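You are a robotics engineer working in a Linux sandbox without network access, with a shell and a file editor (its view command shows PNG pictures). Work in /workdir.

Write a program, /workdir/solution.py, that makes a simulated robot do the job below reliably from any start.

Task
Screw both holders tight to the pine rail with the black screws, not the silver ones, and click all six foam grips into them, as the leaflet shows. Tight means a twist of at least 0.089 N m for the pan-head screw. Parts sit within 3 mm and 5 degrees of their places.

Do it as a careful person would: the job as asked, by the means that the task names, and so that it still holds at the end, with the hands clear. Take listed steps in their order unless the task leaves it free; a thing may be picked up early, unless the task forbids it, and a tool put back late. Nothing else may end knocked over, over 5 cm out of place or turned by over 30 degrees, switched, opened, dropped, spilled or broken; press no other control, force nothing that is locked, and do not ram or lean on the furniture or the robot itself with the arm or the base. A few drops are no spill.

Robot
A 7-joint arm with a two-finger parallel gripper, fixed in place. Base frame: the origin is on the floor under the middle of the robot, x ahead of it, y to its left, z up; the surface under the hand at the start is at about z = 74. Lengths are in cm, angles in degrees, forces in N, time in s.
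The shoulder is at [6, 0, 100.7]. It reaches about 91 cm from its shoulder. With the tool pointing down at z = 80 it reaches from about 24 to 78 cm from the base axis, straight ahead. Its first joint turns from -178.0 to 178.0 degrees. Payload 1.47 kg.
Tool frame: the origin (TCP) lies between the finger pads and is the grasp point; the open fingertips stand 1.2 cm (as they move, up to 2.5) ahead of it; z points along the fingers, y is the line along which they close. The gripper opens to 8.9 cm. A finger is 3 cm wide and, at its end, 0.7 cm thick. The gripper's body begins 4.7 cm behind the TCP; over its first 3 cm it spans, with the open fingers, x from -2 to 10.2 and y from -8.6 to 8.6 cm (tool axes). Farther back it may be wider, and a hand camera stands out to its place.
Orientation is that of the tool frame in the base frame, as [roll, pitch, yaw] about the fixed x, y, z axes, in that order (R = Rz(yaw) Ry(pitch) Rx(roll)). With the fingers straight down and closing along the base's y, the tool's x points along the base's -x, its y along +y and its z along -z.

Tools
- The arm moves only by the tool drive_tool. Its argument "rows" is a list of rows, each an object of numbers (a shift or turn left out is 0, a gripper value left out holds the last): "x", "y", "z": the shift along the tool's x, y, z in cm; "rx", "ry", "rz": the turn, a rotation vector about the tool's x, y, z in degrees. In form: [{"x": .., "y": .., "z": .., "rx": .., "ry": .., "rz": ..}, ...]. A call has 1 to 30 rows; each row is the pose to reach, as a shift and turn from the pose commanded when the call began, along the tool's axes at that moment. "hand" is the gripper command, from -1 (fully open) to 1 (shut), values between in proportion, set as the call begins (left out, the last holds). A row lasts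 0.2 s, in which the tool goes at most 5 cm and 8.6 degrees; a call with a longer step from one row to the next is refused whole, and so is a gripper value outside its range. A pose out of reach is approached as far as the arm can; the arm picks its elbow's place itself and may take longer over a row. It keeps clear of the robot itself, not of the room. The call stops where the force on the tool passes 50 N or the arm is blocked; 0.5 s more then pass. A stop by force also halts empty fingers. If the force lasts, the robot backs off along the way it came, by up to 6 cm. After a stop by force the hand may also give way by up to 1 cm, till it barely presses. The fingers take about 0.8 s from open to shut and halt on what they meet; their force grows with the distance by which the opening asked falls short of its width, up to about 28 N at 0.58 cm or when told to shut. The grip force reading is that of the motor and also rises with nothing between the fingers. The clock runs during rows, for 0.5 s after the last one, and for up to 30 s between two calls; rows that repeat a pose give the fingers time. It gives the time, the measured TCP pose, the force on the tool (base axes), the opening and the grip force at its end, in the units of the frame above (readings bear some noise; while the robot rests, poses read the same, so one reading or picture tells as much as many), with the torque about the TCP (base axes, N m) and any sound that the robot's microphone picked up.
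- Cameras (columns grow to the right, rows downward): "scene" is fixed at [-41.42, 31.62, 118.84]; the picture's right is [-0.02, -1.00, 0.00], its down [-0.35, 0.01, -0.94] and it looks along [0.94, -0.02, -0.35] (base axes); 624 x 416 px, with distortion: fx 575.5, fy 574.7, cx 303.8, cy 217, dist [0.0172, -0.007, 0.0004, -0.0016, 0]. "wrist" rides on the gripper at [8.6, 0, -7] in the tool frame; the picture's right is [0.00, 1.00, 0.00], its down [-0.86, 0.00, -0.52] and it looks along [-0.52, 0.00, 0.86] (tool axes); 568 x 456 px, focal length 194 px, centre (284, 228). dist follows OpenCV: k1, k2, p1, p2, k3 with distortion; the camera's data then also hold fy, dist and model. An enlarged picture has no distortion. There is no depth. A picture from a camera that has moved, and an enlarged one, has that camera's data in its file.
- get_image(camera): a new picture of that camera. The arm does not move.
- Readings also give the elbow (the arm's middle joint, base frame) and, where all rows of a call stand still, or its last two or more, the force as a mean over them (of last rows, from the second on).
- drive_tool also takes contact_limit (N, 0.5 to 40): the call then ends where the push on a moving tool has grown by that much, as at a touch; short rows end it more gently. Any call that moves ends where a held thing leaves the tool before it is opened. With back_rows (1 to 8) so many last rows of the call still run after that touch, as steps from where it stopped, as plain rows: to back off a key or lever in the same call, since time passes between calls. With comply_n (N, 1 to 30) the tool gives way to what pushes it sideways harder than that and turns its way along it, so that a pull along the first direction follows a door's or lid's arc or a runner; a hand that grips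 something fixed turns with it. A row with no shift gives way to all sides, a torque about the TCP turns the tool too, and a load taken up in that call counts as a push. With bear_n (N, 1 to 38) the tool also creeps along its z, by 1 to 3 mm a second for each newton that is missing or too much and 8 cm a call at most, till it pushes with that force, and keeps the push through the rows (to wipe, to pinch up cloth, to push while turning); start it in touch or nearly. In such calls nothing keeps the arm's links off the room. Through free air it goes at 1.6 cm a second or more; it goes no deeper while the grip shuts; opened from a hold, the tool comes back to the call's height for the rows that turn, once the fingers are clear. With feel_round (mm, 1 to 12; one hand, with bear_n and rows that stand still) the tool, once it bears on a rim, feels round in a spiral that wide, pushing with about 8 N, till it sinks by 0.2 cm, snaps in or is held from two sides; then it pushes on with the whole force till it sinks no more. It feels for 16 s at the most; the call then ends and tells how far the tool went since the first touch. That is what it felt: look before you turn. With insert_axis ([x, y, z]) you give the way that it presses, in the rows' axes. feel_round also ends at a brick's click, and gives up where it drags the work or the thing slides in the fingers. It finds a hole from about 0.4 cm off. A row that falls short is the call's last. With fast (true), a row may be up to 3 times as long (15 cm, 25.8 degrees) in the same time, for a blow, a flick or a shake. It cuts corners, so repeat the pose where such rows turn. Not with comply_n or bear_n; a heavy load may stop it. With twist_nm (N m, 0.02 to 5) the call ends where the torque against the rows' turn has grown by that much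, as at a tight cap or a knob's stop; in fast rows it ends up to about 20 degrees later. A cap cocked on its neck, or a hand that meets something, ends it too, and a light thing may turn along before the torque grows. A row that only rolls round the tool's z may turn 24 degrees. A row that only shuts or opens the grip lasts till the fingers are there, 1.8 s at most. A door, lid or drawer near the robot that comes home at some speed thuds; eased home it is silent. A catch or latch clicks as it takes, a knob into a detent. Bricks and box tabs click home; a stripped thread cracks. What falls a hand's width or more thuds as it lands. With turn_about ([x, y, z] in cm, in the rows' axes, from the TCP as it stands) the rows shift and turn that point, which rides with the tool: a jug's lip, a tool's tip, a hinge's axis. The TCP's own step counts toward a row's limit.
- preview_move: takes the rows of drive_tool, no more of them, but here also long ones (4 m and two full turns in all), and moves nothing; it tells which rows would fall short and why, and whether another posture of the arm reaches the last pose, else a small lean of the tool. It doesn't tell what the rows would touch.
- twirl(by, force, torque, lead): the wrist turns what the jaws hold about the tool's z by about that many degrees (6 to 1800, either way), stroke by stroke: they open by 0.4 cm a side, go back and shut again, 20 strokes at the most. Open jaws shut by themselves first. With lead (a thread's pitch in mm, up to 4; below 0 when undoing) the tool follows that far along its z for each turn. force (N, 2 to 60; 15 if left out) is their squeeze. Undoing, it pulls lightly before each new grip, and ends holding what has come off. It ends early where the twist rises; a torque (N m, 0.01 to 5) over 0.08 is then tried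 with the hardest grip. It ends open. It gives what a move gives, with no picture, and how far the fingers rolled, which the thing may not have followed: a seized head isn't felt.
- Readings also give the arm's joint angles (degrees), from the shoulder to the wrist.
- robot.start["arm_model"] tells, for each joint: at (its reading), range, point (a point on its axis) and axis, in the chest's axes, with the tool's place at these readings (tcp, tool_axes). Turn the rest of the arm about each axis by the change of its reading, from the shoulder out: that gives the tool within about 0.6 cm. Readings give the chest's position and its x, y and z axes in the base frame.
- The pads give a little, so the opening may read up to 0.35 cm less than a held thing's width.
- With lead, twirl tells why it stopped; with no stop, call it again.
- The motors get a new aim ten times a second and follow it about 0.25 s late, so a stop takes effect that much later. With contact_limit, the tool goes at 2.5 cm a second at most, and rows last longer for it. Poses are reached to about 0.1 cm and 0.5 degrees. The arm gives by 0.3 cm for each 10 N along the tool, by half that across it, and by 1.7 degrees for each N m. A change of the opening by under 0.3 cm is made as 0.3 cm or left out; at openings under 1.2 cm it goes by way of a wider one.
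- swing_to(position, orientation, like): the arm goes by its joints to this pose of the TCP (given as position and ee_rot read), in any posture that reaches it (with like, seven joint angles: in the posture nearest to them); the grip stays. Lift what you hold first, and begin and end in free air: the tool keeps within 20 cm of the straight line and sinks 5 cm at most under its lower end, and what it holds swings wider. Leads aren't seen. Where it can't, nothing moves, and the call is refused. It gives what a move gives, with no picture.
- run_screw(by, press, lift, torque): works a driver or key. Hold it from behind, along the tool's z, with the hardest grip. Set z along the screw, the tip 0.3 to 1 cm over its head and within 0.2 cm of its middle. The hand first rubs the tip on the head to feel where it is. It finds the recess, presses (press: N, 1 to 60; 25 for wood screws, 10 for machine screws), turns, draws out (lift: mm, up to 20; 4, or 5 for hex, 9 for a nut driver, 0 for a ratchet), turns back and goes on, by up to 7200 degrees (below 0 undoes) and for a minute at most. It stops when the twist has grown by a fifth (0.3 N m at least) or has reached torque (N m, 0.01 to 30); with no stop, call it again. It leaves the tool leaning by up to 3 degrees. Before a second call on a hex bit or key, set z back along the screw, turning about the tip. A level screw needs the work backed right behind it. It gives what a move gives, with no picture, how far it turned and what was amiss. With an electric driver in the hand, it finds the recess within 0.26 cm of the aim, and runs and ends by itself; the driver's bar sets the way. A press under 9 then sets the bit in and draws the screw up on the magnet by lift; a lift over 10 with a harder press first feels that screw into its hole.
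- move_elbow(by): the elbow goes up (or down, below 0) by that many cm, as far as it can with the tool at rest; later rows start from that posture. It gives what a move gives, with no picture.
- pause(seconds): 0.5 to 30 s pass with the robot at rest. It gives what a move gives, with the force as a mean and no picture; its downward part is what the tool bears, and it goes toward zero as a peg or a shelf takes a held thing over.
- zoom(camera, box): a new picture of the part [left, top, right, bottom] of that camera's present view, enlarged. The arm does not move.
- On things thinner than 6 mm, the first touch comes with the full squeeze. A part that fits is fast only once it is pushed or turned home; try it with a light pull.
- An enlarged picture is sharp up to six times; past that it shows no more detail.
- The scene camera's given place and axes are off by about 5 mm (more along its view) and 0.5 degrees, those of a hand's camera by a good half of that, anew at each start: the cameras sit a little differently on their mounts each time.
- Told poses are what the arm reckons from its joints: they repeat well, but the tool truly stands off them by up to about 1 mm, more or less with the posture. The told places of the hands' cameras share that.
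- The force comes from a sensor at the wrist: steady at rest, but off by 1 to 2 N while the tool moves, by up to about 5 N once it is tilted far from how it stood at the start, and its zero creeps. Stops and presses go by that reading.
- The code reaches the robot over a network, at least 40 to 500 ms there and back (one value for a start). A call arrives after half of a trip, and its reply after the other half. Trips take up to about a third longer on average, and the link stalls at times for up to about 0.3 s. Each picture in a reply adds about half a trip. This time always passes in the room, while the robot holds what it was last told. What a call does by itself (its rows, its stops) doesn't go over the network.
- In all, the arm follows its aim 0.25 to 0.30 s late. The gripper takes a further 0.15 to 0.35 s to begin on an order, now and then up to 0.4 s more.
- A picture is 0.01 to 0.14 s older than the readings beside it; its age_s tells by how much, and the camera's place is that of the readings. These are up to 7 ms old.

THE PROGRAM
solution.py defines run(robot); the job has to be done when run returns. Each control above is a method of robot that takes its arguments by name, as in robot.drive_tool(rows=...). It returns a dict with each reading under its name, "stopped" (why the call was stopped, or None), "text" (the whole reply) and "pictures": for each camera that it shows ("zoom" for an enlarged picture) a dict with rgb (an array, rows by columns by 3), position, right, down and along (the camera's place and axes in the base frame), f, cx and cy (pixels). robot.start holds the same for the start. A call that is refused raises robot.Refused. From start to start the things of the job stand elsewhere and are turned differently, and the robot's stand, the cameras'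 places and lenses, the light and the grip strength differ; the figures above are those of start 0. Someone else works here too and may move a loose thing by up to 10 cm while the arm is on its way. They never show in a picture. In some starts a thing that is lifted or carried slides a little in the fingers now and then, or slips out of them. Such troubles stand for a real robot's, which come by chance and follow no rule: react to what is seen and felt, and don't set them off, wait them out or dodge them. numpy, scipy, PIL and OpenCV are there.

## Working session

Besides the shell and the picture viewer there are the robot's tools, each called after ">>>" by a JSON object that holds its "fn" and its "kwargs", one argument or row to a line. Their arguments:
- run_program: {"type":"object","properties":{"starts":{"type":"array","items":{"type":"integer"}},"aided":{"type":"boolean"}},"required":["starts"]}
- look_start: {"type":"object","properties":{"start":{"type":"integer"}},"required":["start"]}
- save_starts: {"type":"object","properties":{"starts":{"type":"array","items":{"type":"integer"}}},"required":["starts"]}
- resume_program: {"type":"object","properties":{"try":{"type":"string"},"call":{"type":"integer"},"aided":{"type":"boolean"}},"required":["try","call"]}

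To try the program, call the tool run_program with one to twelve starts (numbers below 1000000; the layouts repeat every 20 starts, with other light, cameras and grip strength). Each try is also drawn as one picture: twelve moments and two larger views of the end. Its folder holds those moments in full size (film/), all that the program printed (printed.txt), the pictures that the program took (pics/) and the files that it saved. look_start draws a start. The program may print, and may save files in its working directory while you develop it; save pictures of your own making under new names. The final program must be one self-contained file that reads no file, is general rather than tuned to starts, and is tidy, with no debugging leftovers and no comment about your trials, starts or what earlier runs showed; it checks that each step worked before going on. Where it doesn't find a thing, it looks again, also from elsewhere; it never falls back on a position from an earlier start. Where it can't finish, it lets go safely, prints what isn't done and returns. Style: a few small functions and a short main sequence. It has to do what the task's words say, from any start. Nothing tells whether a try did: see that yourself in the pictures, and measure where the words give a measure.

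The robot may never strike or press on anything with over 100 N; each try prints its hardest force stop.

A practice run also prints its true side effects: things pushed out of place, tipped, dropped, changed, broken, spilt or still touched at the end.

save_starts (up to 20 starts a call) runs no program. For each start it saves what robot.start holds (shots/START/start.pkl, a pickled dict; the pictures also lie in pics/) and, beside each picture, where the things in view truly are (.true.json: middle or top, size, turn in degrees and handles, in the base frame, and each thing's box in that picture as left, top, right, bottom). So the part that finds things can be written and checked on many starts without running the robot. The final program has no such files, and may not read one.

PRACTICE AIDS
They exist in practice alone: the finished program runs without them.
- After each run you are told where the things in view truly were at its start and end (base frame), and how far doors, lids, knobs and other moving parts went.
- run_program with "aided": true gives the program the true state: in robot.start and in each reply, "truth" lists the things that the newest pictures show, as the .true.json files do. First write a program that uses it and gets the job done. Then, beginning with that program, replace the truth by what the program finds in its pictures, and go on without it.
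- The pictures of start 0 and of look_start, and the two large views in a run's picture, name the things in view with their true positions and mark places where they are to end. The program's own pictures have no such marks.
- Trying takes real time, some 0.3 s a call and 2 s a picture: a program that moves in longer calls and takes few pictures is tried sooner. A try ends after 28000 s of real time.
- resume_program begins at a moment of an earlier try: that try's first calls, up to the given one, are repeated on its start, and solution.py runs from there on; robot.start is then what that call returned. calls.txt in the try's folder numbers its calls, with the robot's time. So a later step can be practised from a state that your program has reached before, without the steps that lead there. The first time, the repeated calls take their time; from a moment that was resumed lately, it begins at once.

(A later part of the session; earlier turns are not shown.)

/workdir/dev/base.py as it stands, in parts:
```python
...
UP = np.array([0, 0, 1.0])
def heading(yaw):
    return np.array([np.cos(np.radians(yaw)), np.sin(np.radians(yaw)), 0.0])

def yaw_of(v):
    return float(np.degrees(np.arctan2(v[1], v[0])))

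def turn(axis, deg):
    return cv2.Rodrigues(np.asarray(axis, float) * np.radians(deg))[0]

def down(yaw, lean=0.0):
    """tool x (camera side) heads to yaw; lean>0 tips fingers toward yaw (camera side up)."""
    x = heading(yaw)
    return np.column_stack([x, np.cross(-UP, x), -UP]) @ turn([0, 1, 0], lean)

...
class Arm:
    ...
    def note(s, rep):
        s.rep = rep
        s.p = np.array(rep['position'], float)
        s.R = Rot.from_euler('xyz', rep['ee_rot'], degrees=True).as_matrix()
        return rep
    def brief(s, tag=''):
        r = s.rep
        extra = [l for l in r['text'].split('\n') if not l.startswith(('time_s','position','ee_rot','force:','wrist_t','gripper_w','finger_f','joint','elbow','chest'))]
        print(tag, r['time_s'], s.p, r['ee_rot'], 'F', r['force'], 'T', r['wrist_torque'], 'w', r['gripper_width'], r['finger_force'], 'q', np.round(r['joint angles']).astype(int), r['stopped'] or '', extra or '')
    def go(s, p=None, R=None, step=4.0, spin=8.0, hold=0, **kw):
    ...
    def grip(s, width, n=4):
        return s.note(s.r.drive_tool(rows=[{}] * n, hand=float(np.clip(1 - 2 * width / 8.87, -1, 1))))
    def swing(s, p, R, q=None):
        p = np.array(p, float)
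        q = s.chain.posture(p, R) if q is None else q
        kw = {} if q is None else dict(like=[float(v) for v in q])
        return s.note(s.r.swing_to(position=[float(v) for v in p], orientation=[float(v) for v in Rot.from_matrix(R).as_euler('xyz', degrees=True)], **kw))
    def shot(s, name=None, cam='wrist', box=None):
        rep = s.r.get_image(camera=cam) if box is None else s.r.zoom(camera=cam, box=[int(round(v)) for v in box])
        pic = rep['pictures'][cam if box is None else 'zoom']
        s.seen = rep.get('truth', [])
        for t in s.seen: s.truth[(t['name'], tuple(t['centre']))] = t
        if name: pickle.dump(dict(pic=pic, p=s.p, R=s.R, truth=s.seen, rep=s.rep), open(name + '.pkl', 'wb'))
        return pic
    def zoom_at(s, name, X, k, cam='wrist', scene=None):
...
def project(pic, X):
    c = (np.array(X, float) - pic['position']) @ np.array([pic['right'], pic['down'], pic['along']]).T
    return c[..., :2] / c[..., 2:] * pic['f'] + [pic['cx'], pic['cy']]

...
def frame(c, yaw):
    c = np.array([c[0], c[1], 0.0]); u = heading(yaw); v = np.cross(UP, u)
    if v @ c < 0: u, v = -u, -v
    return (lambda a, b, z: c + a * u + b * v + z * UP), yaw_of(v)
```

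View /workdir/tmp/a.png

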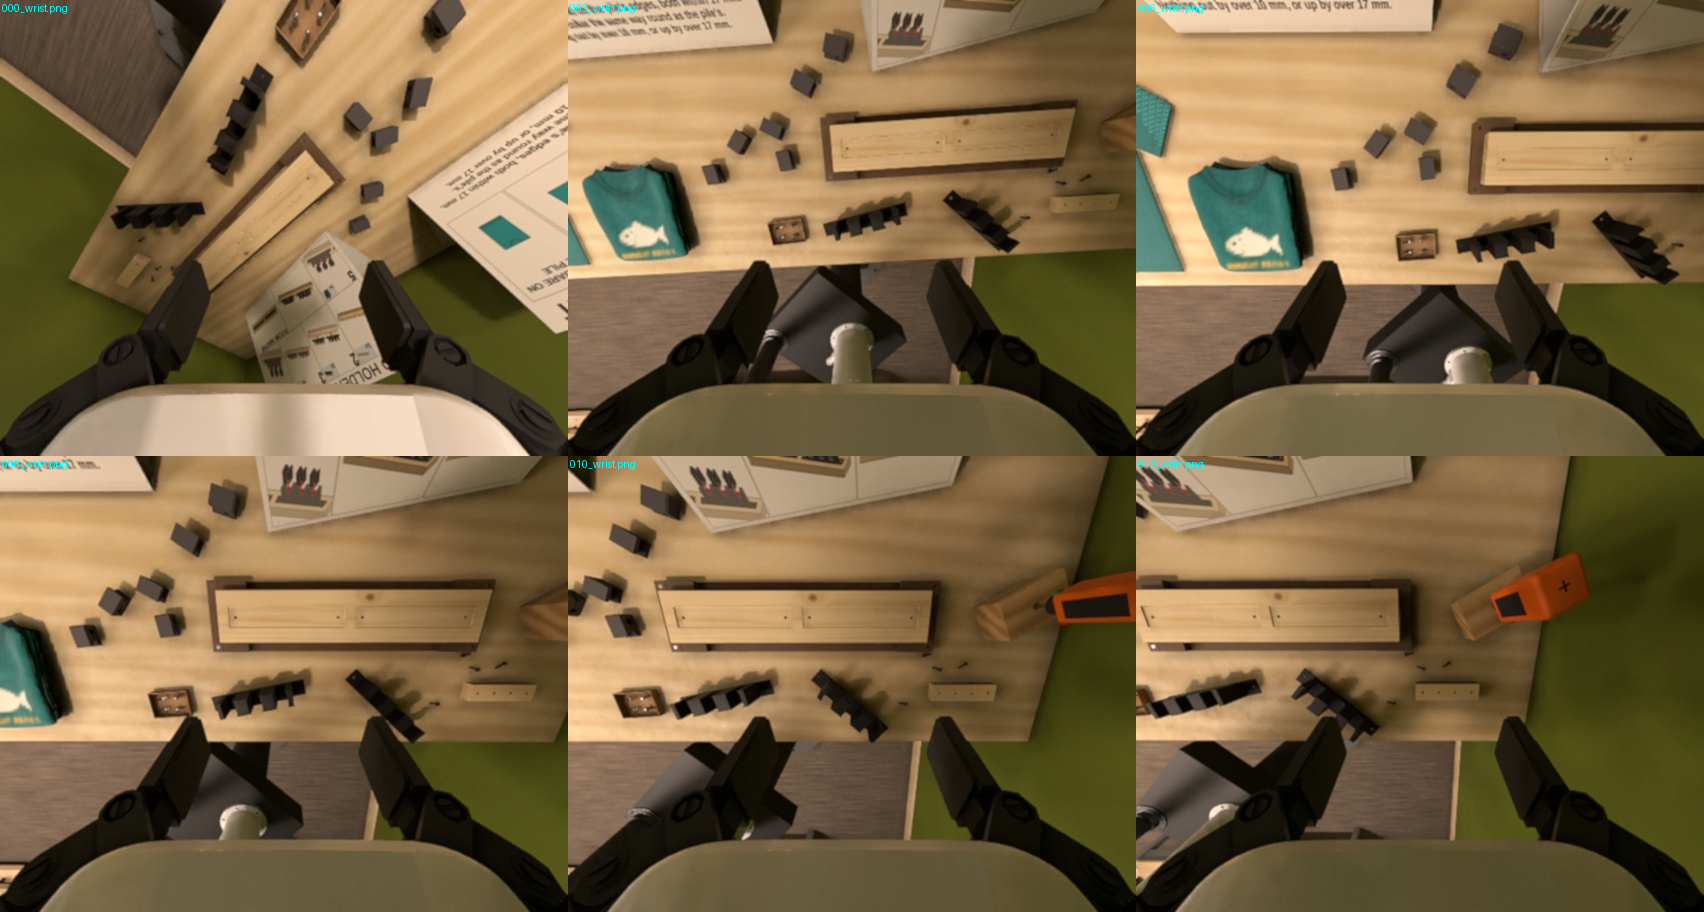

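```bash
cd /workdir; cat dev/base.py > solution.py; cat >> solution.py <<'E'
def run(robot):
    a = Arm(robot)
    sc = robot.start['pictures']['scene']
    P = np.array([15, 45, 95.0]); ray = P - sc['position']; yw = yaw_of(ray); el = np.degrees(np.arcsin(-ray[2] / np.linalg.norm(ray)))
    tip = turn(heading(yw + 90), el)
    a.swing(P, tip @ down(yw + 90)); a.brief()
    a.zoom_at('side_body', a.p - 10 * a.R[:, 2], 1.2, 'scene', sc)
    a.zoom_at('side_open', a.p - 2 * a.R[:, 2], 3.5, 'scene', sc)
    a.grip(0.9); a.brief()
    a.zoom_at('side_shut', a.p - 1 * a.R[:, 2], 5, 'scene', sc)
    a.swing(P, tip @ down(yw)); a.brief()
    a.zoom_at('front_shut', a.p - 2 * a.R[:, 2], 3.5, 'scene', sc)
    a.zoom_at('tips', a.p + 2 * a.R[:, 2], 4)
    a.grip(4.0); a.brief()
    a.zoom_at('front_4', a.p - 2 * a.R[:, 2], 3.5, 'scene', sc)
    a.grip(8.87); a.brief()
    a.zoom_at('front_open', a.p - 2 * a.R[:, 2], 3.5, 'scene', sc)
    a.zoom_at('front_body', a.p - 10 * a.R[:, 2], 1.2, 'scene', sc)
    def view(name, X, yaw, tilt, dist, k):
        R = down(yaw, 31 + tilt); C = np.array(X) - dist * (R @ [-0.515, 0, 0.857])
        p = C - R @ [8.67, 0, -7]
        a.go([a.p[0], a.p[1], max(a.p[2], 92)]); a.go([p[0], p[1], max(92, p[2])], R); a.go(p, R); a.zoom_at(name, X, k)
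    view('foam_top', [11.0, 62.4, 75.3], 130, 0, 20, 6)
    view('foam_side', [11.0, 62.4, 75.3], 220, -60, 25, 6)
    view('holder_top', [26.2, 31.8, 77], 37, 0, 28, 3)
    view('holder_side', [26.2, 31.8, 77], 37, -60, 35, 4)
    W, out = frame([52.5, 35.1], -45)
    view('hole_top', W(0, 0, 77.8), out, 0, 22, 6)
    view('screw_top', [54.4, 7.6, 74.4], -12, 0, 16, 6)
E
```

```text
(no output)
```

>>> {"fn": "run_program", "kwargs": {
  "starts": [1],
  "aided": true
}}

```text
start 1: the program ran to its end; ended at 45 s after 37 calls; force stops 0; side effects: none; picture: runs/005_start1/film.png
truly, at the start (base frame, cm): three-slot holder middle [26.2, 31.8, 77.0], turned -53.0 degrees; three-slot holder middle [39.4, 31.9, 77.0], turned 129.0 degrees; foam grip middle [11.0, 62.4, 75.3], turned 130.0 degrees; foam grip middle [31.0, 66.1, 75.3], turned 146.0 degrees; foam grip middle [51.7, 49.0, 75.3], turned 110.0 degrees; foam grip middle [37.4, 60.7, 75.3], turned -138.0 degrees; foam grip middle [25.5, 71.4, 75.3], turned -171.0 degrees; foam grip middle [23.8, 61.9, 75.3], turned 165.0 degrees; pan-head screw middle [54.4, 7.6, 74.4], turned -102.0 degrees; boxed screw middle [14.3, 46.5, 74.7], turned 85.0 degrees; boxed screw middle [11.4, 49.1, 74.7], turned -102.0 degrees; boxed screw middle [16.2, 48.4, 74.7], turned -147.0 degrees; screw carton middle [13.6, 48.6, 74.8], turned -41.0 degrees; boxed screw middle [13.1, 50.8, 74.7], turned -88.0 degrees
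truly, at the end (base frame, cm): three-slot holder middle [26.2, 31.8, 77.0], turned -53.0 degrees; three-slot holder middle [39.4, 31.9, 77.0], turned 129.0 degrees; foam grip middle [11.0, 62.4, 75.3], turned 130.0 degrees; foam grip middle [31.0, 66.1, 75.3], turned 146.0 degrees; foam grip middle [51.7, 49.0, 75.3], turned 110.0 degrees; foam grip middle [37.4, 60.7, 75.3], turned -138.0 degrees; foam grip middle [25.5, 71.4, 75.3], turned -171.0 degrees; foam grip middle [23.8, 61.9, 75.3], turned 165.0 degrees; boxed screw middle [14.3, 46.5, 74.7], turned 85.0 degrees; boxed screw middle [16.2, 48.4, 74.7], turned -147.0 degrees; boxed screw middle [11.4, 49.1, 74.7], turned -102.0 degrees; screw carton middle [13.6, 48.6, 74.8], turned -41.0 degrees; boxed screw middle [13.1, 50.8, 74.7], turned -88.0 degrees; rack top rail middle [52.5, 35.1, 75.9], turned -45.0 degrees; folded teal t-shirt middle [-4.6, 77.0, 77.1], turned -44.0 degrees
 2.5 [15.04 45.03 94.99] [-158.0, -0.1, 73.9] F [-0.1, -1.1, 0.5] T [0.15, -0.06, -0.06] w 8.87 0.0 q [ 67   0   2 121  25  63 -17]  
 5.8 [14.97 45.01 95.  ] [-158.0, -0.1, 74.0] F [0.1, -1.0, 0.5] T [0.13, -0.02, -0.06] w 0.95 0.1 q [ 67   0   2 121  25  63 -17]  ['mean force: [0.03, -1.02, 0.51]']
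 8.8 [14.98 44.95 94.93] [179.9, 22.2, -16.3] F [0.1, -0.6, 0.7] T [0.08, -0.04, -0.04] w 0.95 0.1 q [ 65   0   4 121  25  63  73]  
 11.3 [14.96 44.96 94.95] [179.9, 22.2, -16.2] F [-0.1, -0.6, 0.5] T [0.08, -0.05, -0.04] w 3.96 0.0 q [ 65   0   4 121  25  63  73]  ['mean force: [-0.06, -0.67, 0.62]']
 14.2 [14.96 44.96 94.95] [179.9, 22.2, -16.2] F [-0.1, -0.7, 0.5] T [0.09, -0.05, -0.04] w 8.87 0.1 q [ 65   0   4 121  25  63  73]  ['mean force: [-0.09, -0.66, 0.6]']
```

```bash
cd /workdir; cat > dev/vis.py <<'E'
import sys; sys.path.insert(0,'/workdir/dev')
from base import *
def load(f): return pickle.load(open(f,'rb'))
def rect(pic, O, ex, ey, xr, yr, s, grid=1.0, gamma=0.55):
    """plane picture, x right, y down, s px/cm"""
    xs=np.arange(xr[0],xr[1],1/s); ys=np.arange(yr[0],yr[1],1/s)
    X=np.array(O)+xs[None,:,None]*np.array(ex)+ys[:,None,None]*np.array(ey)
    uv=project(pic,X).astype(np.float32)
    im=cv2.remap(pic['rgb'],uv[...,0],uv[...,1],cv2.INTER_CUBIC)
    im=(255*(im/255.)**gamma).astype(np.uint8)
    if grid:
        o=im.copy()
        for x in np.arange(np.ceil(xr[0]/grid)*grid,xr[1],grid):
            c=int(round((x-xr[0])*s)); cv2.line(o,(c,0),(c,im.shape[0]),(0,255,255) if abs(x)>1e-6 else (255,0,0),1)
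        for y in np.arange(np.ceil(yr[0]/grid)*grid,yr[1],grid):
            c=int(round((y-yr[0])*s)); cv2.line(o,(0,c),(im.shape[1],c),(0,255,255) if abs(y)>1e-6 else (255,0,0),1)
        im=cv2.addWeighted(im,.7,o,.3,0)
        for x in np.arange(np.ceil(xr[0]/grid)*grid,xr[1],grid):
            cv2.putText(im,'%g'%x,(int((x-xr[0])*s)+2,10),0,.35,(255,255,0))
        for y in np.arange(np.ceil(yr[0]/grid)*grid,yr[1],grid):
            cv2.putText(im,'%g'%y,(2,int((y-yr[0])*s)-2),0,.35,(255,255,0))
    return im
def mont(ims, cols, out):
    w=max(i.shape[1] for i in ims); h=max(i.shape[0] for i in ims)
    M=np.zeros((h*((len(ims)+cols-1)//cols),w*cols,3),np.uint8)
    for k,i in enumerate(ims):
        if i.ndim==2: i=np.dstack([i]*3)
        M[k//cols*h:k//cols*h+i.shape[0],k%cols*w:k%cols*w+i.shape[1]]=i
    cv2.imwrite(out,M[...,::-1])
E
cat > tmp/g.py <<'E'
import sys; sys.path.insert(0,'dev')
from vis import *
D='runs/005_start1/'
ims=[]
for n,ax,xr,yr,s,g in [('side_body',0,(-14,14),(-24,4),20,2),('side_open',0,(-5,5),(-6,4),56,1),('side_shut',0,(-4,4),(-4,4),70,1),('front_body',1,(-14,14),(-24,4),20,2),('front_shut',1,(-6,6),(-8,4),46,1),('front_4',1,(-7,7),(-9,5),40,1)]:
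    d=load(D+n+'.pkl'); ims.append(rect(d['pic'],d['p'],d['R'][:,ax],d['R'][:,2],xr,yr,s,g))
mont(ims,3,'tmp/a.png')
mont([(255*(load(D+n+'.pkl')['pic']['rgb']/255.)**.6).astype(np.uint8) for n in ['foam_top','foam_side','holder_top','holder_side','hole_top','screw_top']],3,'tmp/b.png')
E
python3 tmp/g.py
```

```text
(no output)
```

View /workdir/tmp/a.png

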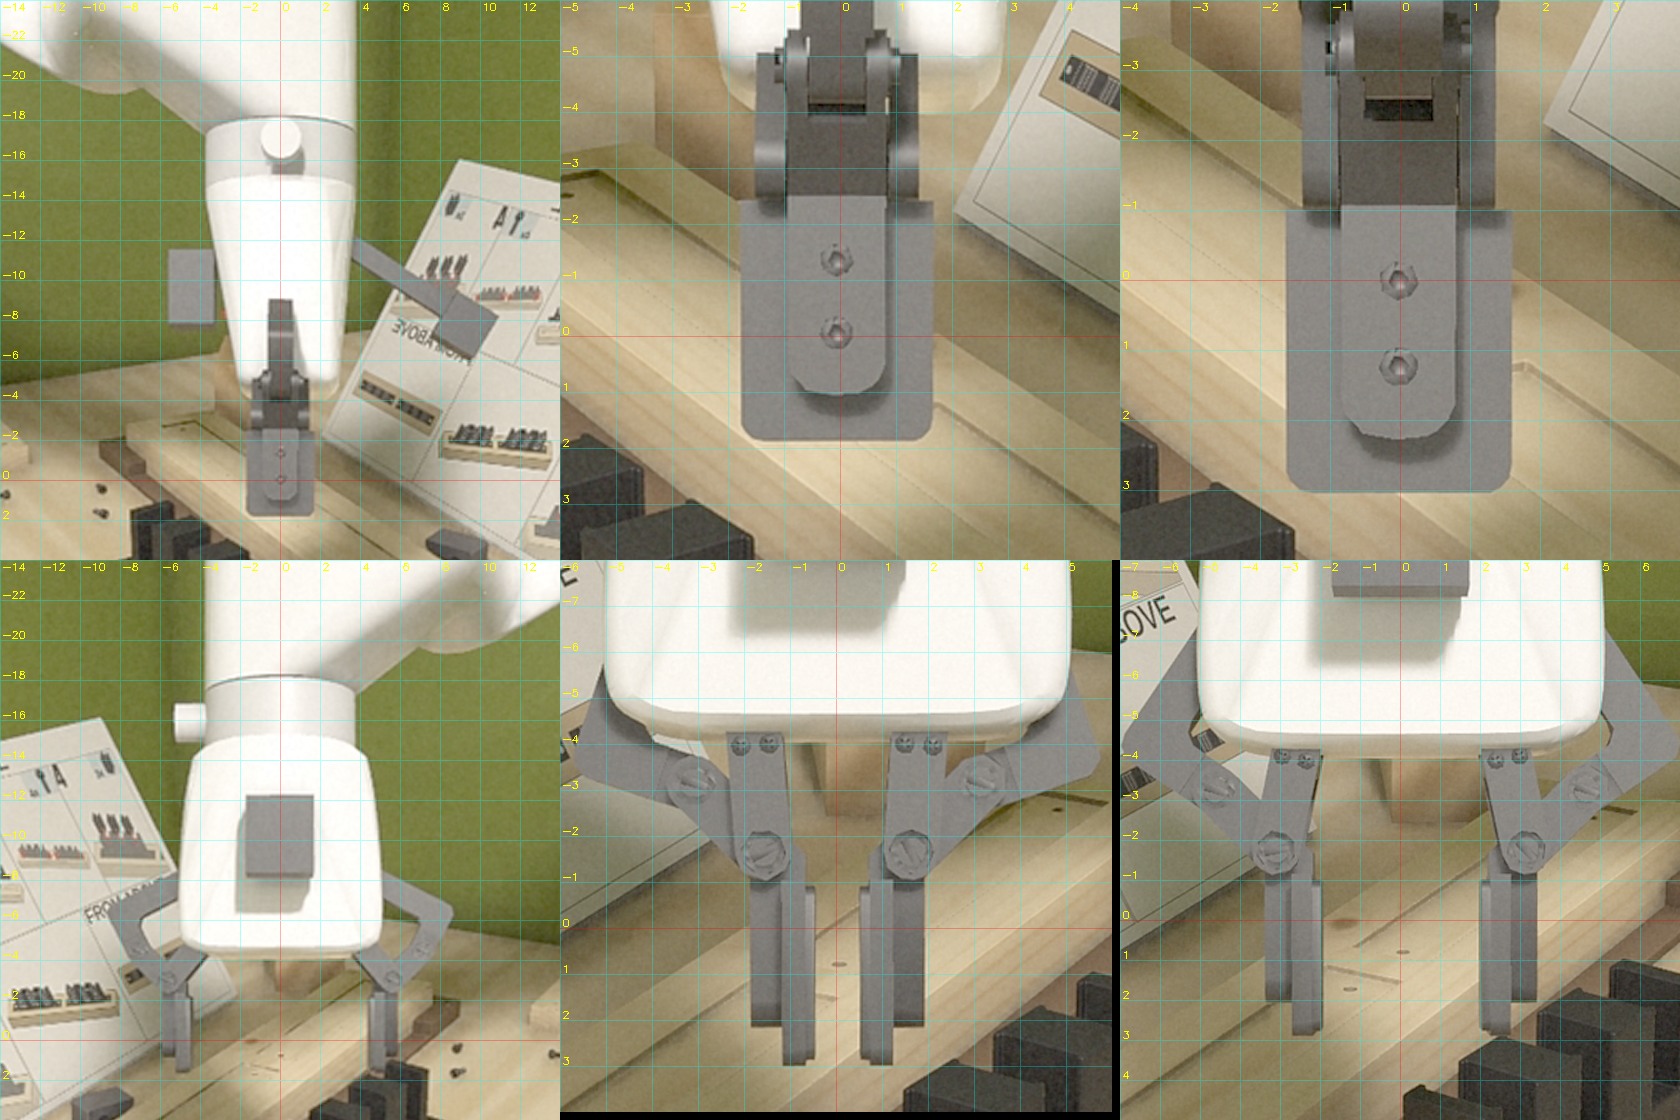

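View /workdir/tmp/b.png

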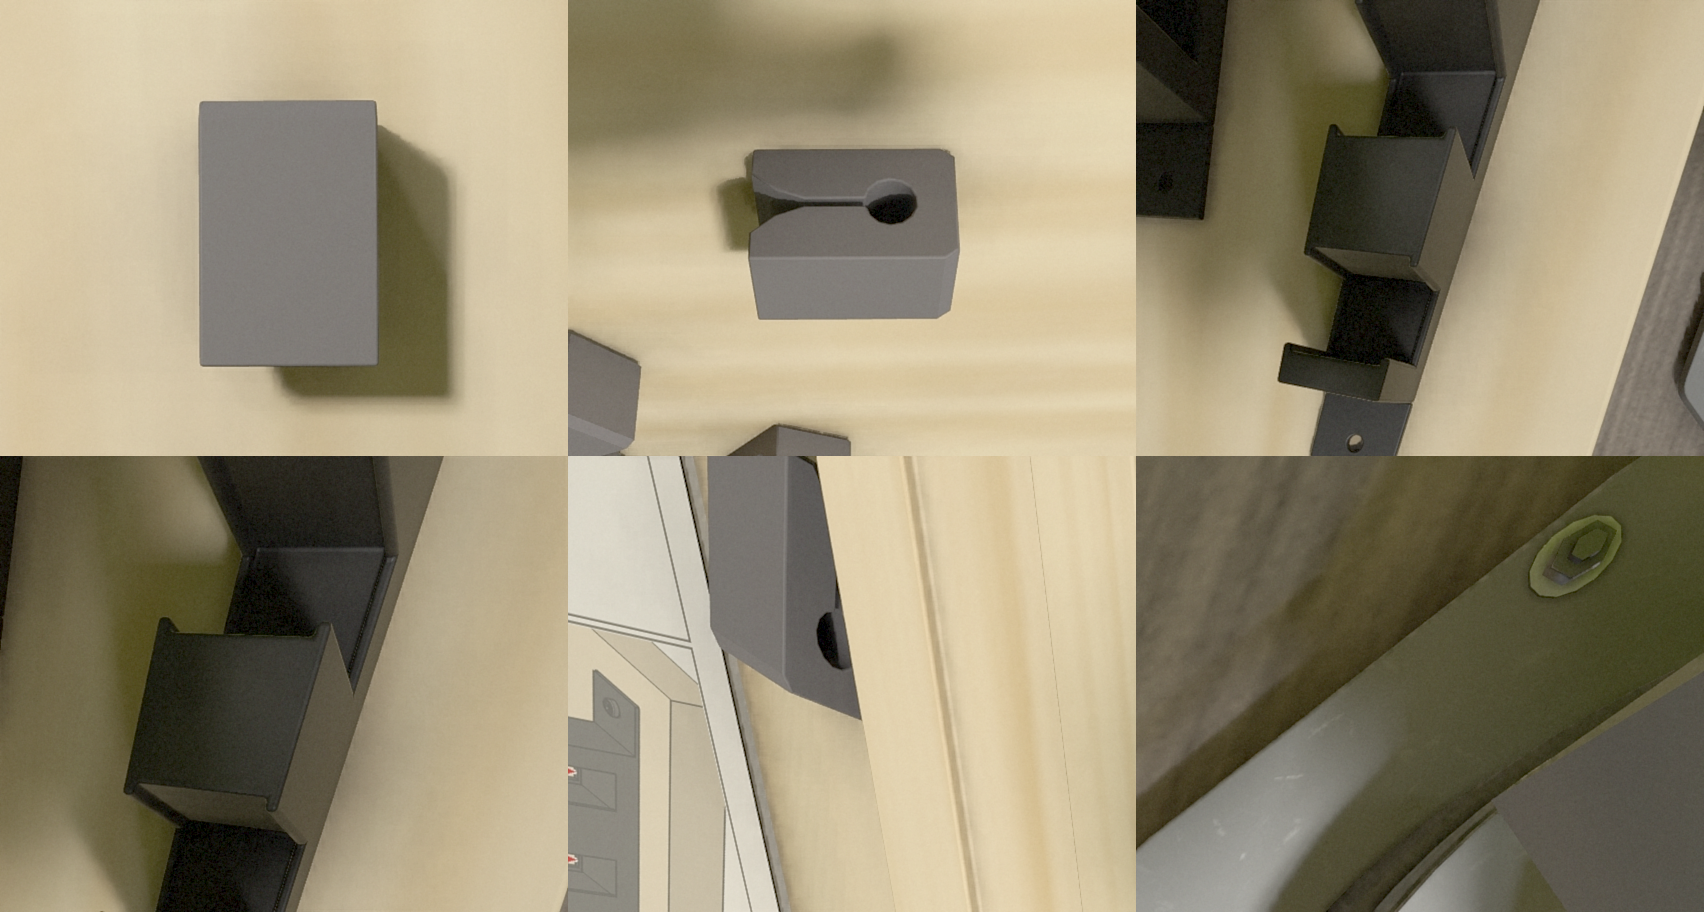

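```bash
cd /workdir; python3 -c "
import pickle
print(pickle.load(open('runs/005_start1/holder_top.pkl','rb'))['rep']['text'])"
cat dev/base.py > solution.py; cat >> solution.py <<'E'
def run(robot):
    a = Arm(robot)
    def view(name, X, yaw, tilt, dist, k):
        R = down(yaw, 31 + tilt); C = np.array(X) - dist * (R @ [-0.515, 0, 0.857])
        p = C - R @ [8.67, 0, -7]
        a.go([a.p[0], a.p[1], max(a.p[2], 94)]); a.swing([p[0], p[1], max(94, p[2])], R); a.go(p, R); a.brief(name); a.zoom_at(name, X, k)
    view('holder_top', [26.2, 31.8, 77], 37, 0, 28, 3)
    for i in (-1, 0, 1): a.zoom_at(f'holder_top{i}', np.array([26.2, 31.8, 77]) + 7 * i * heading(-53), 6)
    view('holder_side', [26.2, 31.8, 77], 37, 25, 20, 2)
    a.zoom_at('holder_side1', np.array([26.2, 31.8, 77]) + 6 * heading(-53), 5)
    W, out = frame([52.5, 35.1], -45)
    view('hole_top', W(0, 0, 77.8), out, 0, 18, 6)
    a.zoom_at('rail_top', W(0, 0, 77.8), 1.05)
    view('hole_side', W(0, 0, 77.8), out, 30, 18, 4)
    view('screw_top', [54.4, 7.6, 74.4], -12, 0, 16, 6)
    view('screw_side', [54.4, 7.6, 74.4], -12, -50, 16, 6)
    view('block_top', [65.6, 0.8, 76.2], 0, 0, 16, 6)
E
```

```text
time_s: 35.5
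position: [13.87, 41.3, 93.41]
ee_rot: [-150.9, -5.0, -45.1]
force: [-0.1, 0.5, -0.2]
wrist_torque: [-0.04, -0.03, -0.04]
gripper_width: 8.87
finger_force: 0.0
joint angles: [175.1, -67.1, -65.4, 142.1, -85.6, 93.8, -175.0]
elbow: [32.48, 2.51, 114.09]
out of reach, approached as far as the arm can: row 1 (row 1: joint 1, 7 at its end (1 is at the shoulder); short by 1.4 cm and 7.0 degrees)
joints allow a turn about the tool's z of: [350.0, 0.0]
chest position: [0.01, 0.01, 100.71]
chest axes: [[1.0, 0.0, 0.0], [0.0, 1.0, 0.0], [0.0, 0.0, 1.0]]
```

>>> {"fn": "run_program", "kwargs": {
  "starts": [1],
  "aided": true
}}

```text
start 1: the program ran to its end; ended at 45 s after 33 calls; force stops 0; side effects: none; picture: runs/006_start1/film.png
truly, at the start (base frame, cm): three-slot holder middle [26.2, 31.8, 77.0], turned -53.0 degrees; three-slot holder middle [39.4, 31.9, 77.0], turned 129.0 degrees; foam grip middle [11.0, 62.4, 75.3], turned 130.0 degrees; foam grip middle [31.0, 66.1, 75.3], turned 146.0 degrees; foam grip middle [51.7, 49.0, 75.3], turned 110.0 degrees; foam grip middle [37.4, 60.7, 75.3], turned -138.0 degrees; foam grip middle [25.5, 71.4, 75.3], turned -171.0 degrees; foam grip middle [23.8, 61.9, 75.3], turned 165.0 degrees; pan-head screw middle [54.4, 7.6, 74.4], turned -102.0 degrees; boxed screw middle [14.3, 46.5, 74.7], turned 85.0 degrees; boxed screw middle [11.4, 49.1, 74.7], turned -102.0 degrees; boxed screw middle [16.2, 48.4, 74.7], turned -147.0 degrees; screw carton middle [13.6, 48.6, 74.8], turned -41.0 degrees; boxed screw middle [13.1, 50.8, 74.7], turned -88.0 degrees
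truly, at the end (base frame, cm): three-slot holder middle [26.2, 31.8, 77.0], turned -53.0 degrees; three-slot holder middle [39.4, 31.9, 77.0], turned 129.0 degrees; foam grip middle [11.0, 62.4, 75.3], turned 130.0 degrees; foam grip middle [31.0, 66.1, 75.3], turned 146.0 degrees; foam grip middle [51.7, 49.0, 75.3], turned 110.0 degrees; foam grip middle [37.4, 60.7, 75.3], turned -138.0 degrees; foam grip middle [25.5, 71.4, 75.3], turned -171.0 degrees; foam grip middle [23.8, 61.9, 75.3], turned 165.0 degrees; pan-head screw middle [54.4, 7.6, 74.4], turned -102.0 degrees; pan-head screw middle [53.5, 17.7, 74.3], turned -113.0 degrees; pan-head screw middle [56.3, 1.8, 74.3], turned -150.0 degrees; pan-head screw middle [58.7, 15.5, 74.3], turned -96.0 degrees; screw block middle [65.6, 0.8, 75.1], turned -45.0 degrees; way bar (green end pushed in: it drives in; red: o middle [82.6, 22.1, 84.8], slid to 0.5 (shut -0.5, open 0.5); tool block middle [82.7, 22.6, 77.5], turned -12.0 degrees; electric cross screwdriver middle [82.7, 22.5, 89.9], turned -12.0 degrees
truly, parts that move: way bar (green end pushed in: it drives in; red: o slides from -5 (shut) to 5 (open) mm: 5 at the start, 5 to 5 on the way, 5 at the end
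holder_top 5.6 [23.18 29.5  94.54] [-179.8, -30.7, 37.0] F [0.2, 0.7, 0.1] T [-0.09, 0.03, -0.03] w 8.87 0.0 q [ 65 -44   0 167 -27  32  48]  
holder_side 11.7 [20.19 27.31 93.06] [-179.9, -56.0, 37.2] F [1.0, 0.9, 0.8] T [-0.1, 0.15, 0.01] w 8.87 0.1 q [  13  -78   45  173 -105  -32  142]  ["out of reach, approached as far as the arm can: row 1 (row 1: the arm would meet the robot's body; short by 2.4 cm and 0.0 degrees)"]
hole_top 18.7 [49.72 32.36 85.37] [-179.7, -31.0, 44.8] F [0.2, 0.2, -0.2] T [0.0, 0.01, 0.0] w 8.87 0.1 q [ 30  12  10 136  33   2 -39]  
hole_side 25.7 [47.59 30.11 82.56] [-179.9, -60.9, 45.2] F [0.7, 0.6, 0.4] T [-0.07, 0.07, 0.01] w 8.87 0.2 q [ 157  -51 -124  151    2  -58  -47]  
screw_top 33.1 [50.65  8.41 79.98] [-179.9, -31.2, -12.1] F [0.3, 1.8, -0.2] T [-0.21, 0.03, -0.14] w 8.87 0.1 q [ -1   9   8 142 -96  10 112]  
screw_side 39.0 [56.22  7.2  80.91] [180.0, 19.0, -12.2] F [0.1, -0.4, 0.8] T [0.03, -0.04, -0.02] w 8.87 0.1 q [ 5 32  1 98  6 68 15]  
block_top 44.7 [61.73  0.84 81.65] [180.0, -30.8, -0.3] F [-0.1, 1.3, -0.6] T [-0.17, -0.04, -0.11] w 8.87 0.0 q [  4  20  -3 135  -1  -5   3]
```

```bash
cd /workdir; cat > tmp/g.py <<'E'
import sys; sys.path.insert(0,'dev')
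from vis import *
D='runs/006_start1/'
mont([(255*(load(D+n+'.pkl')['pic']['rgb']/255.)**.6).astype(np.uint8) for n in ['holder_side','holder_side1','hole_side','screw_top','screw_side','block_top']],3,'tmp/b.png')
P=lambda n:load(D+n+'.pkl')['pic']
e=heading(-53); f=heading(-143)
a=rect(P('holder_top'),[26.2,31.8,80],e,f,(-11,11),(-2.5,2.5),75,gamma=.4)
b=rect(P('holder_top'),[26.2,31.8,74.4],e,f,(-11,11),(-2.5,2.5),75,gamma=.4)
e=heading(-45); f=heading(-135)
c=rect(P('rail_top'),[52.5,35.1,77.8],e,f,(-27.5,27.5),(-7,7),30,grid=2,gamma=1)
d=rect(P('hole_top'),[52.5,35.1,77.8],e,f,(-4.4,4.4),(-2.5,2.5),100,gamma=1)
s=rect(P('screw_top'),[54.4,7.6,74.4],heading(-102),heading(168),(-1.9,1.95),(-1.25,1.25),200,grid=.5,gamma=.6)
r=np.hstack([d,s])[:,:1650]
cv2.imwrite('tmp/a.png',np.vstack([a,b,c,r])[...,::-1])
E
python3 tmp/g.py
```

```text
(no output)
```

View /workdir/tmp/a.png

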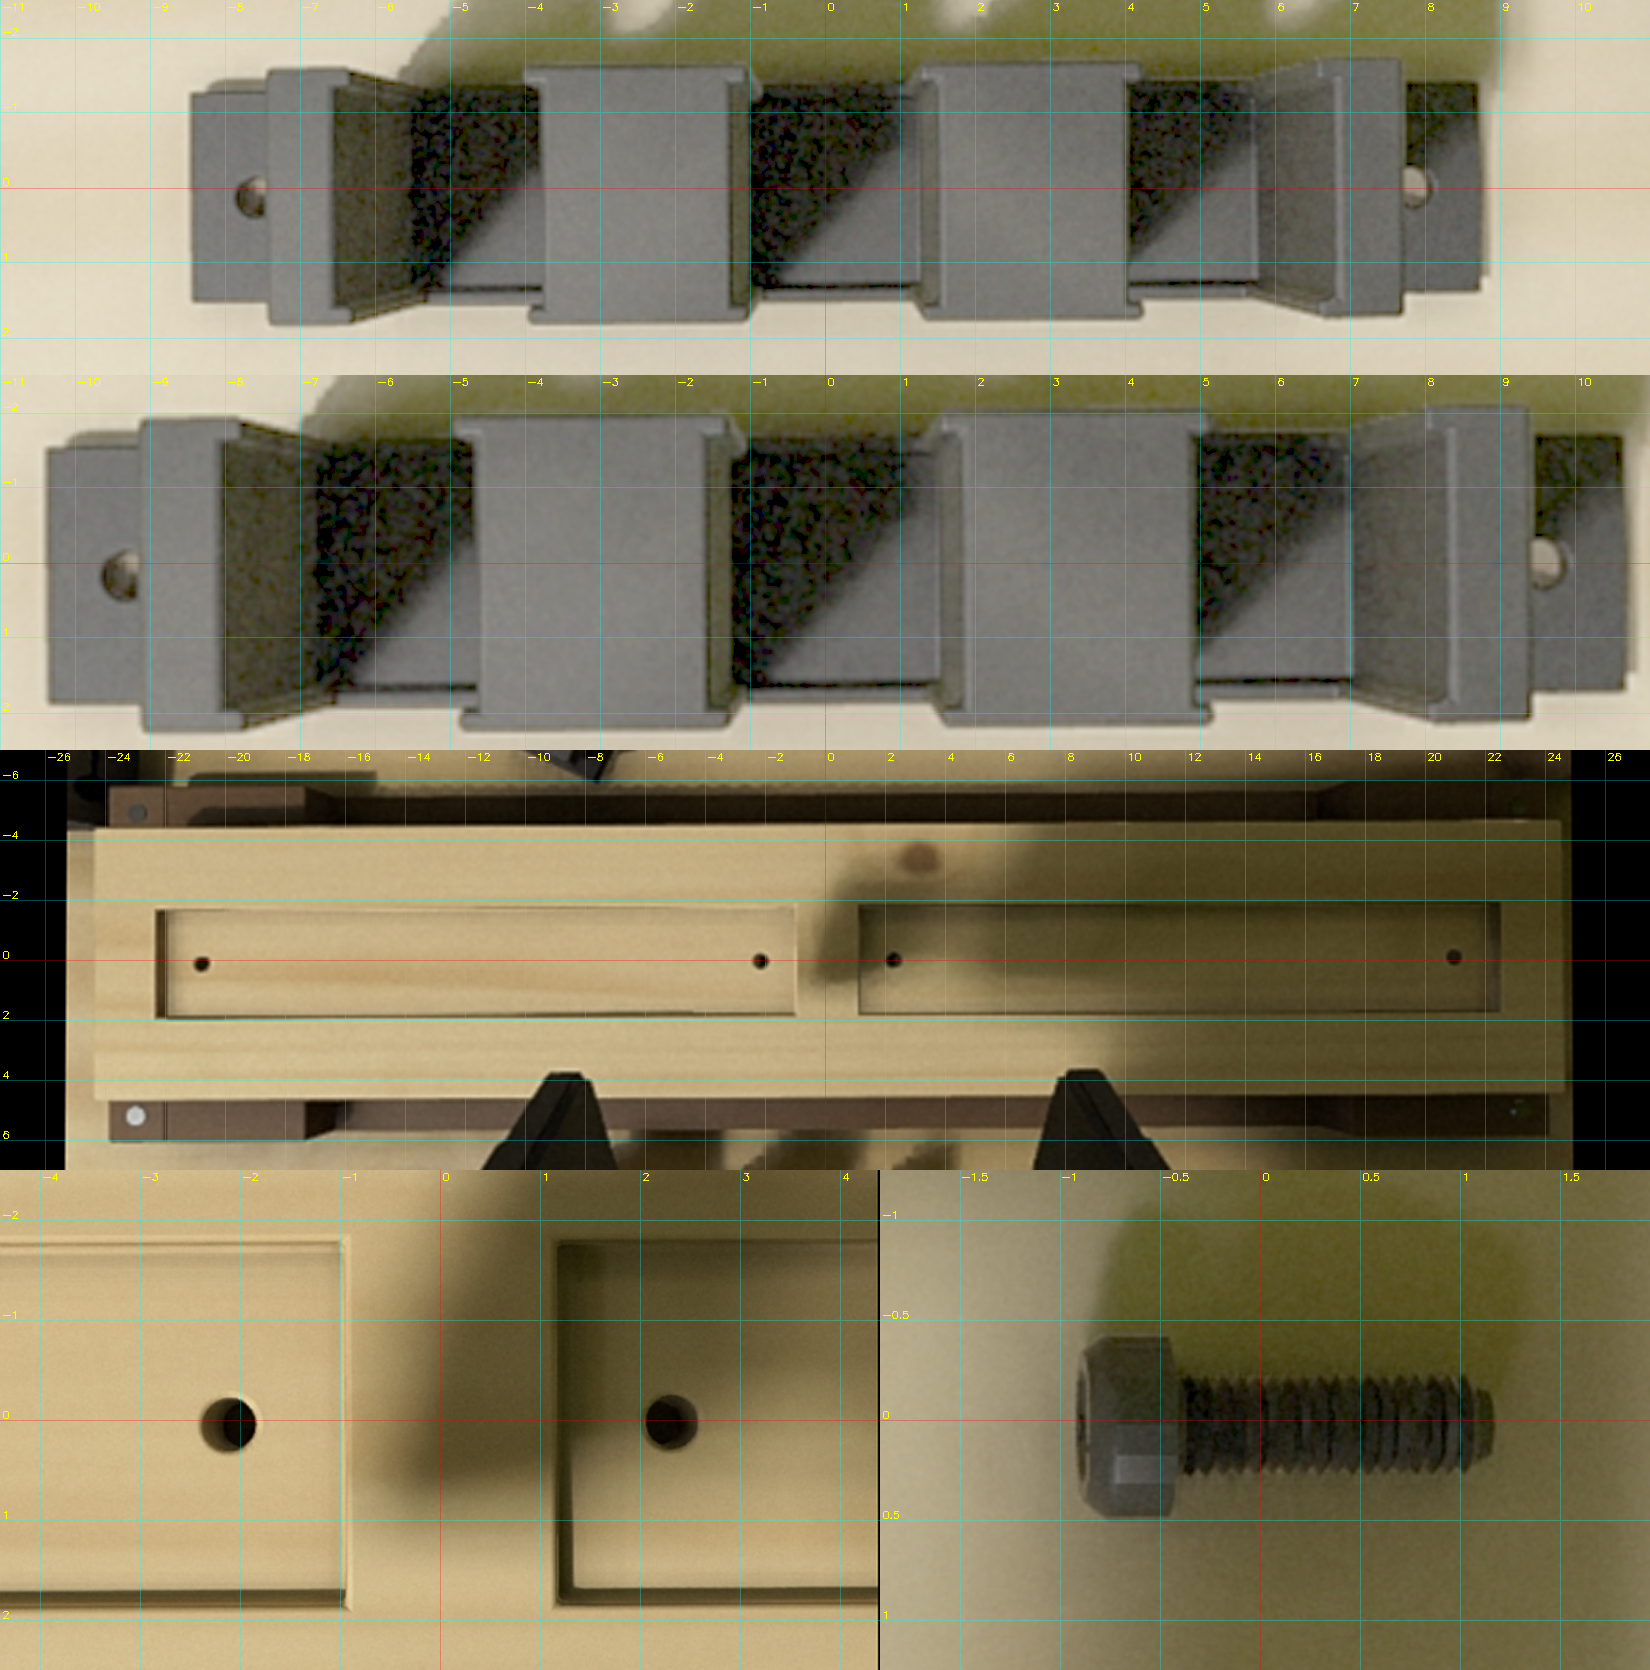

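View /workdir/tmp/b.png

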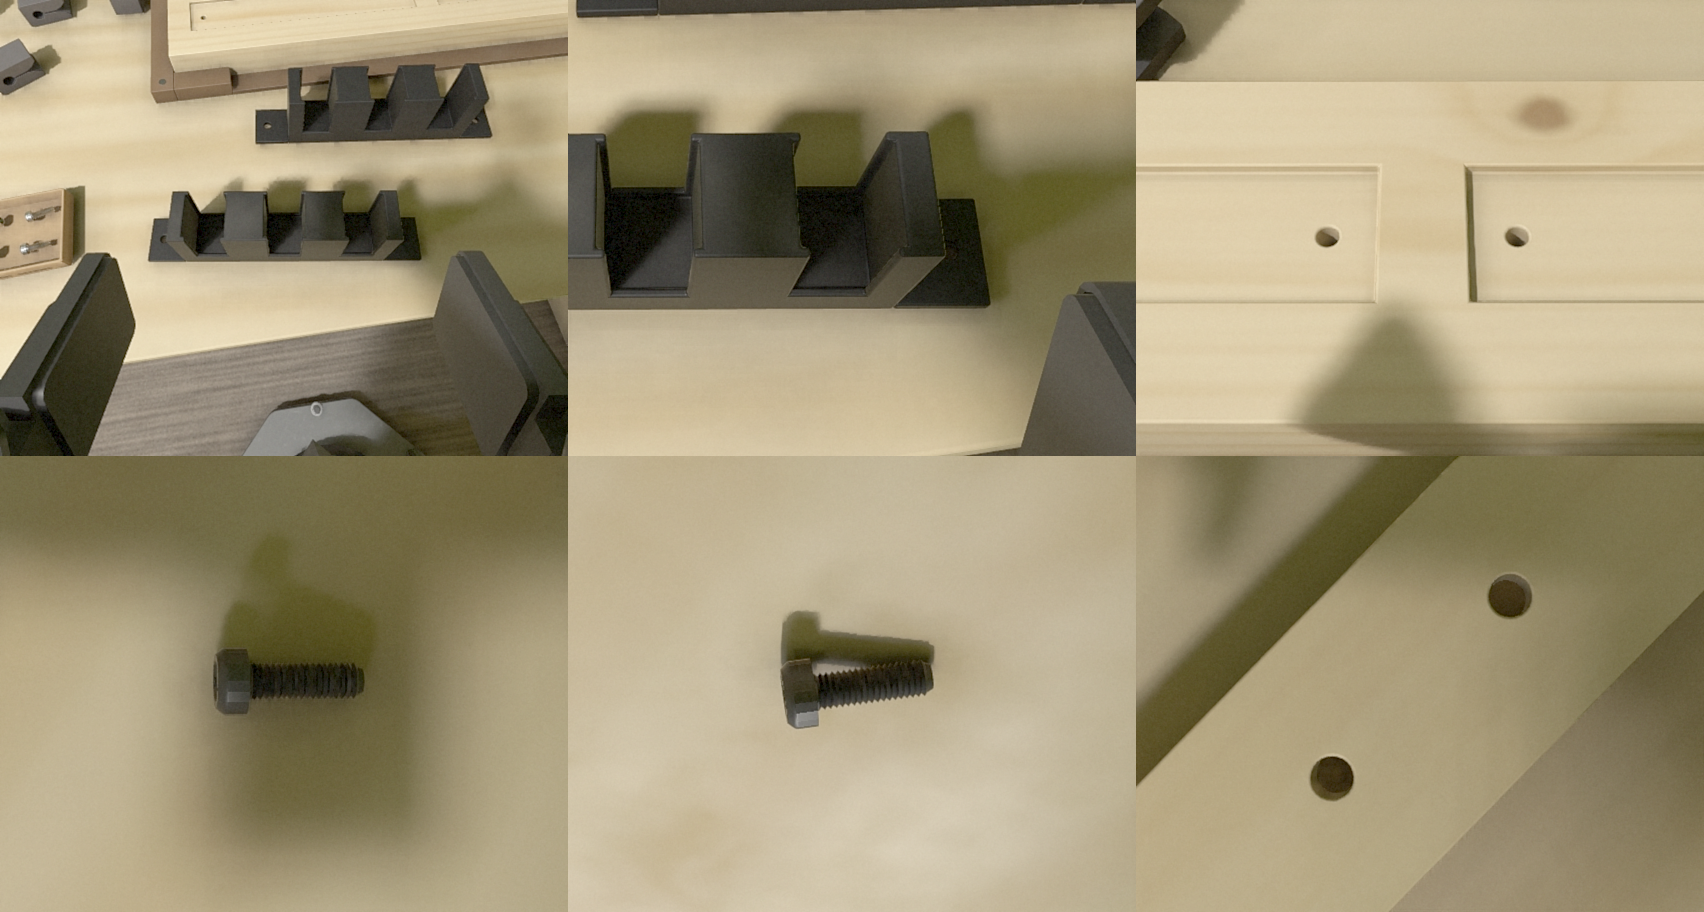

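```bash
cd /workdir; cat dev/base.py > solution.py; cat >> solution.py <<'E'
def run(robot):
    a = Arm(robot); sc = robot.start['pictures']['scene']
    def drv(n):
        a.shot(n); print('   ', [(t['name'][:24], t['centre'], t.get('now'), t.get('tilt'), t.get('yaw')) for t in a.seen if 'driver' in t['name'] or 'tool' in t['name']])
    R = down(168, -50); G = np.array([82.7, 22.5, 92.5]); p = G - 0.7 * R[:, 2]
    a.swing(p - 9 * R[:, 2], R); a.brief('pre'); drv('pre')
    a.go(p, R, step=2); a.go(p, R); a.brief('at'); drv('at')
    a.grip(0); a.brief('shut'); drv('shut'); a.zoom_at('s', G - 5 * UP, 4, 'scene', sc)
    for k in range(5):
        d = R.T @ (-0.12 * UP)
        a.note(robot.drive_tool(rows=[dict(x=d[0], y=d[1], z=d[2])] * 3)); a.brief('press'); drv('p%d' % k)
    a.go(p + 8 * UP, R, step=1); a.brief('up'); drv('up'); a.zoom_at('s2', G + 0 * UP, 4, 'scene', sc)
    a.zoom_at('tip', G - 10 * UP, 5)
E
```

```text
(no output)
```

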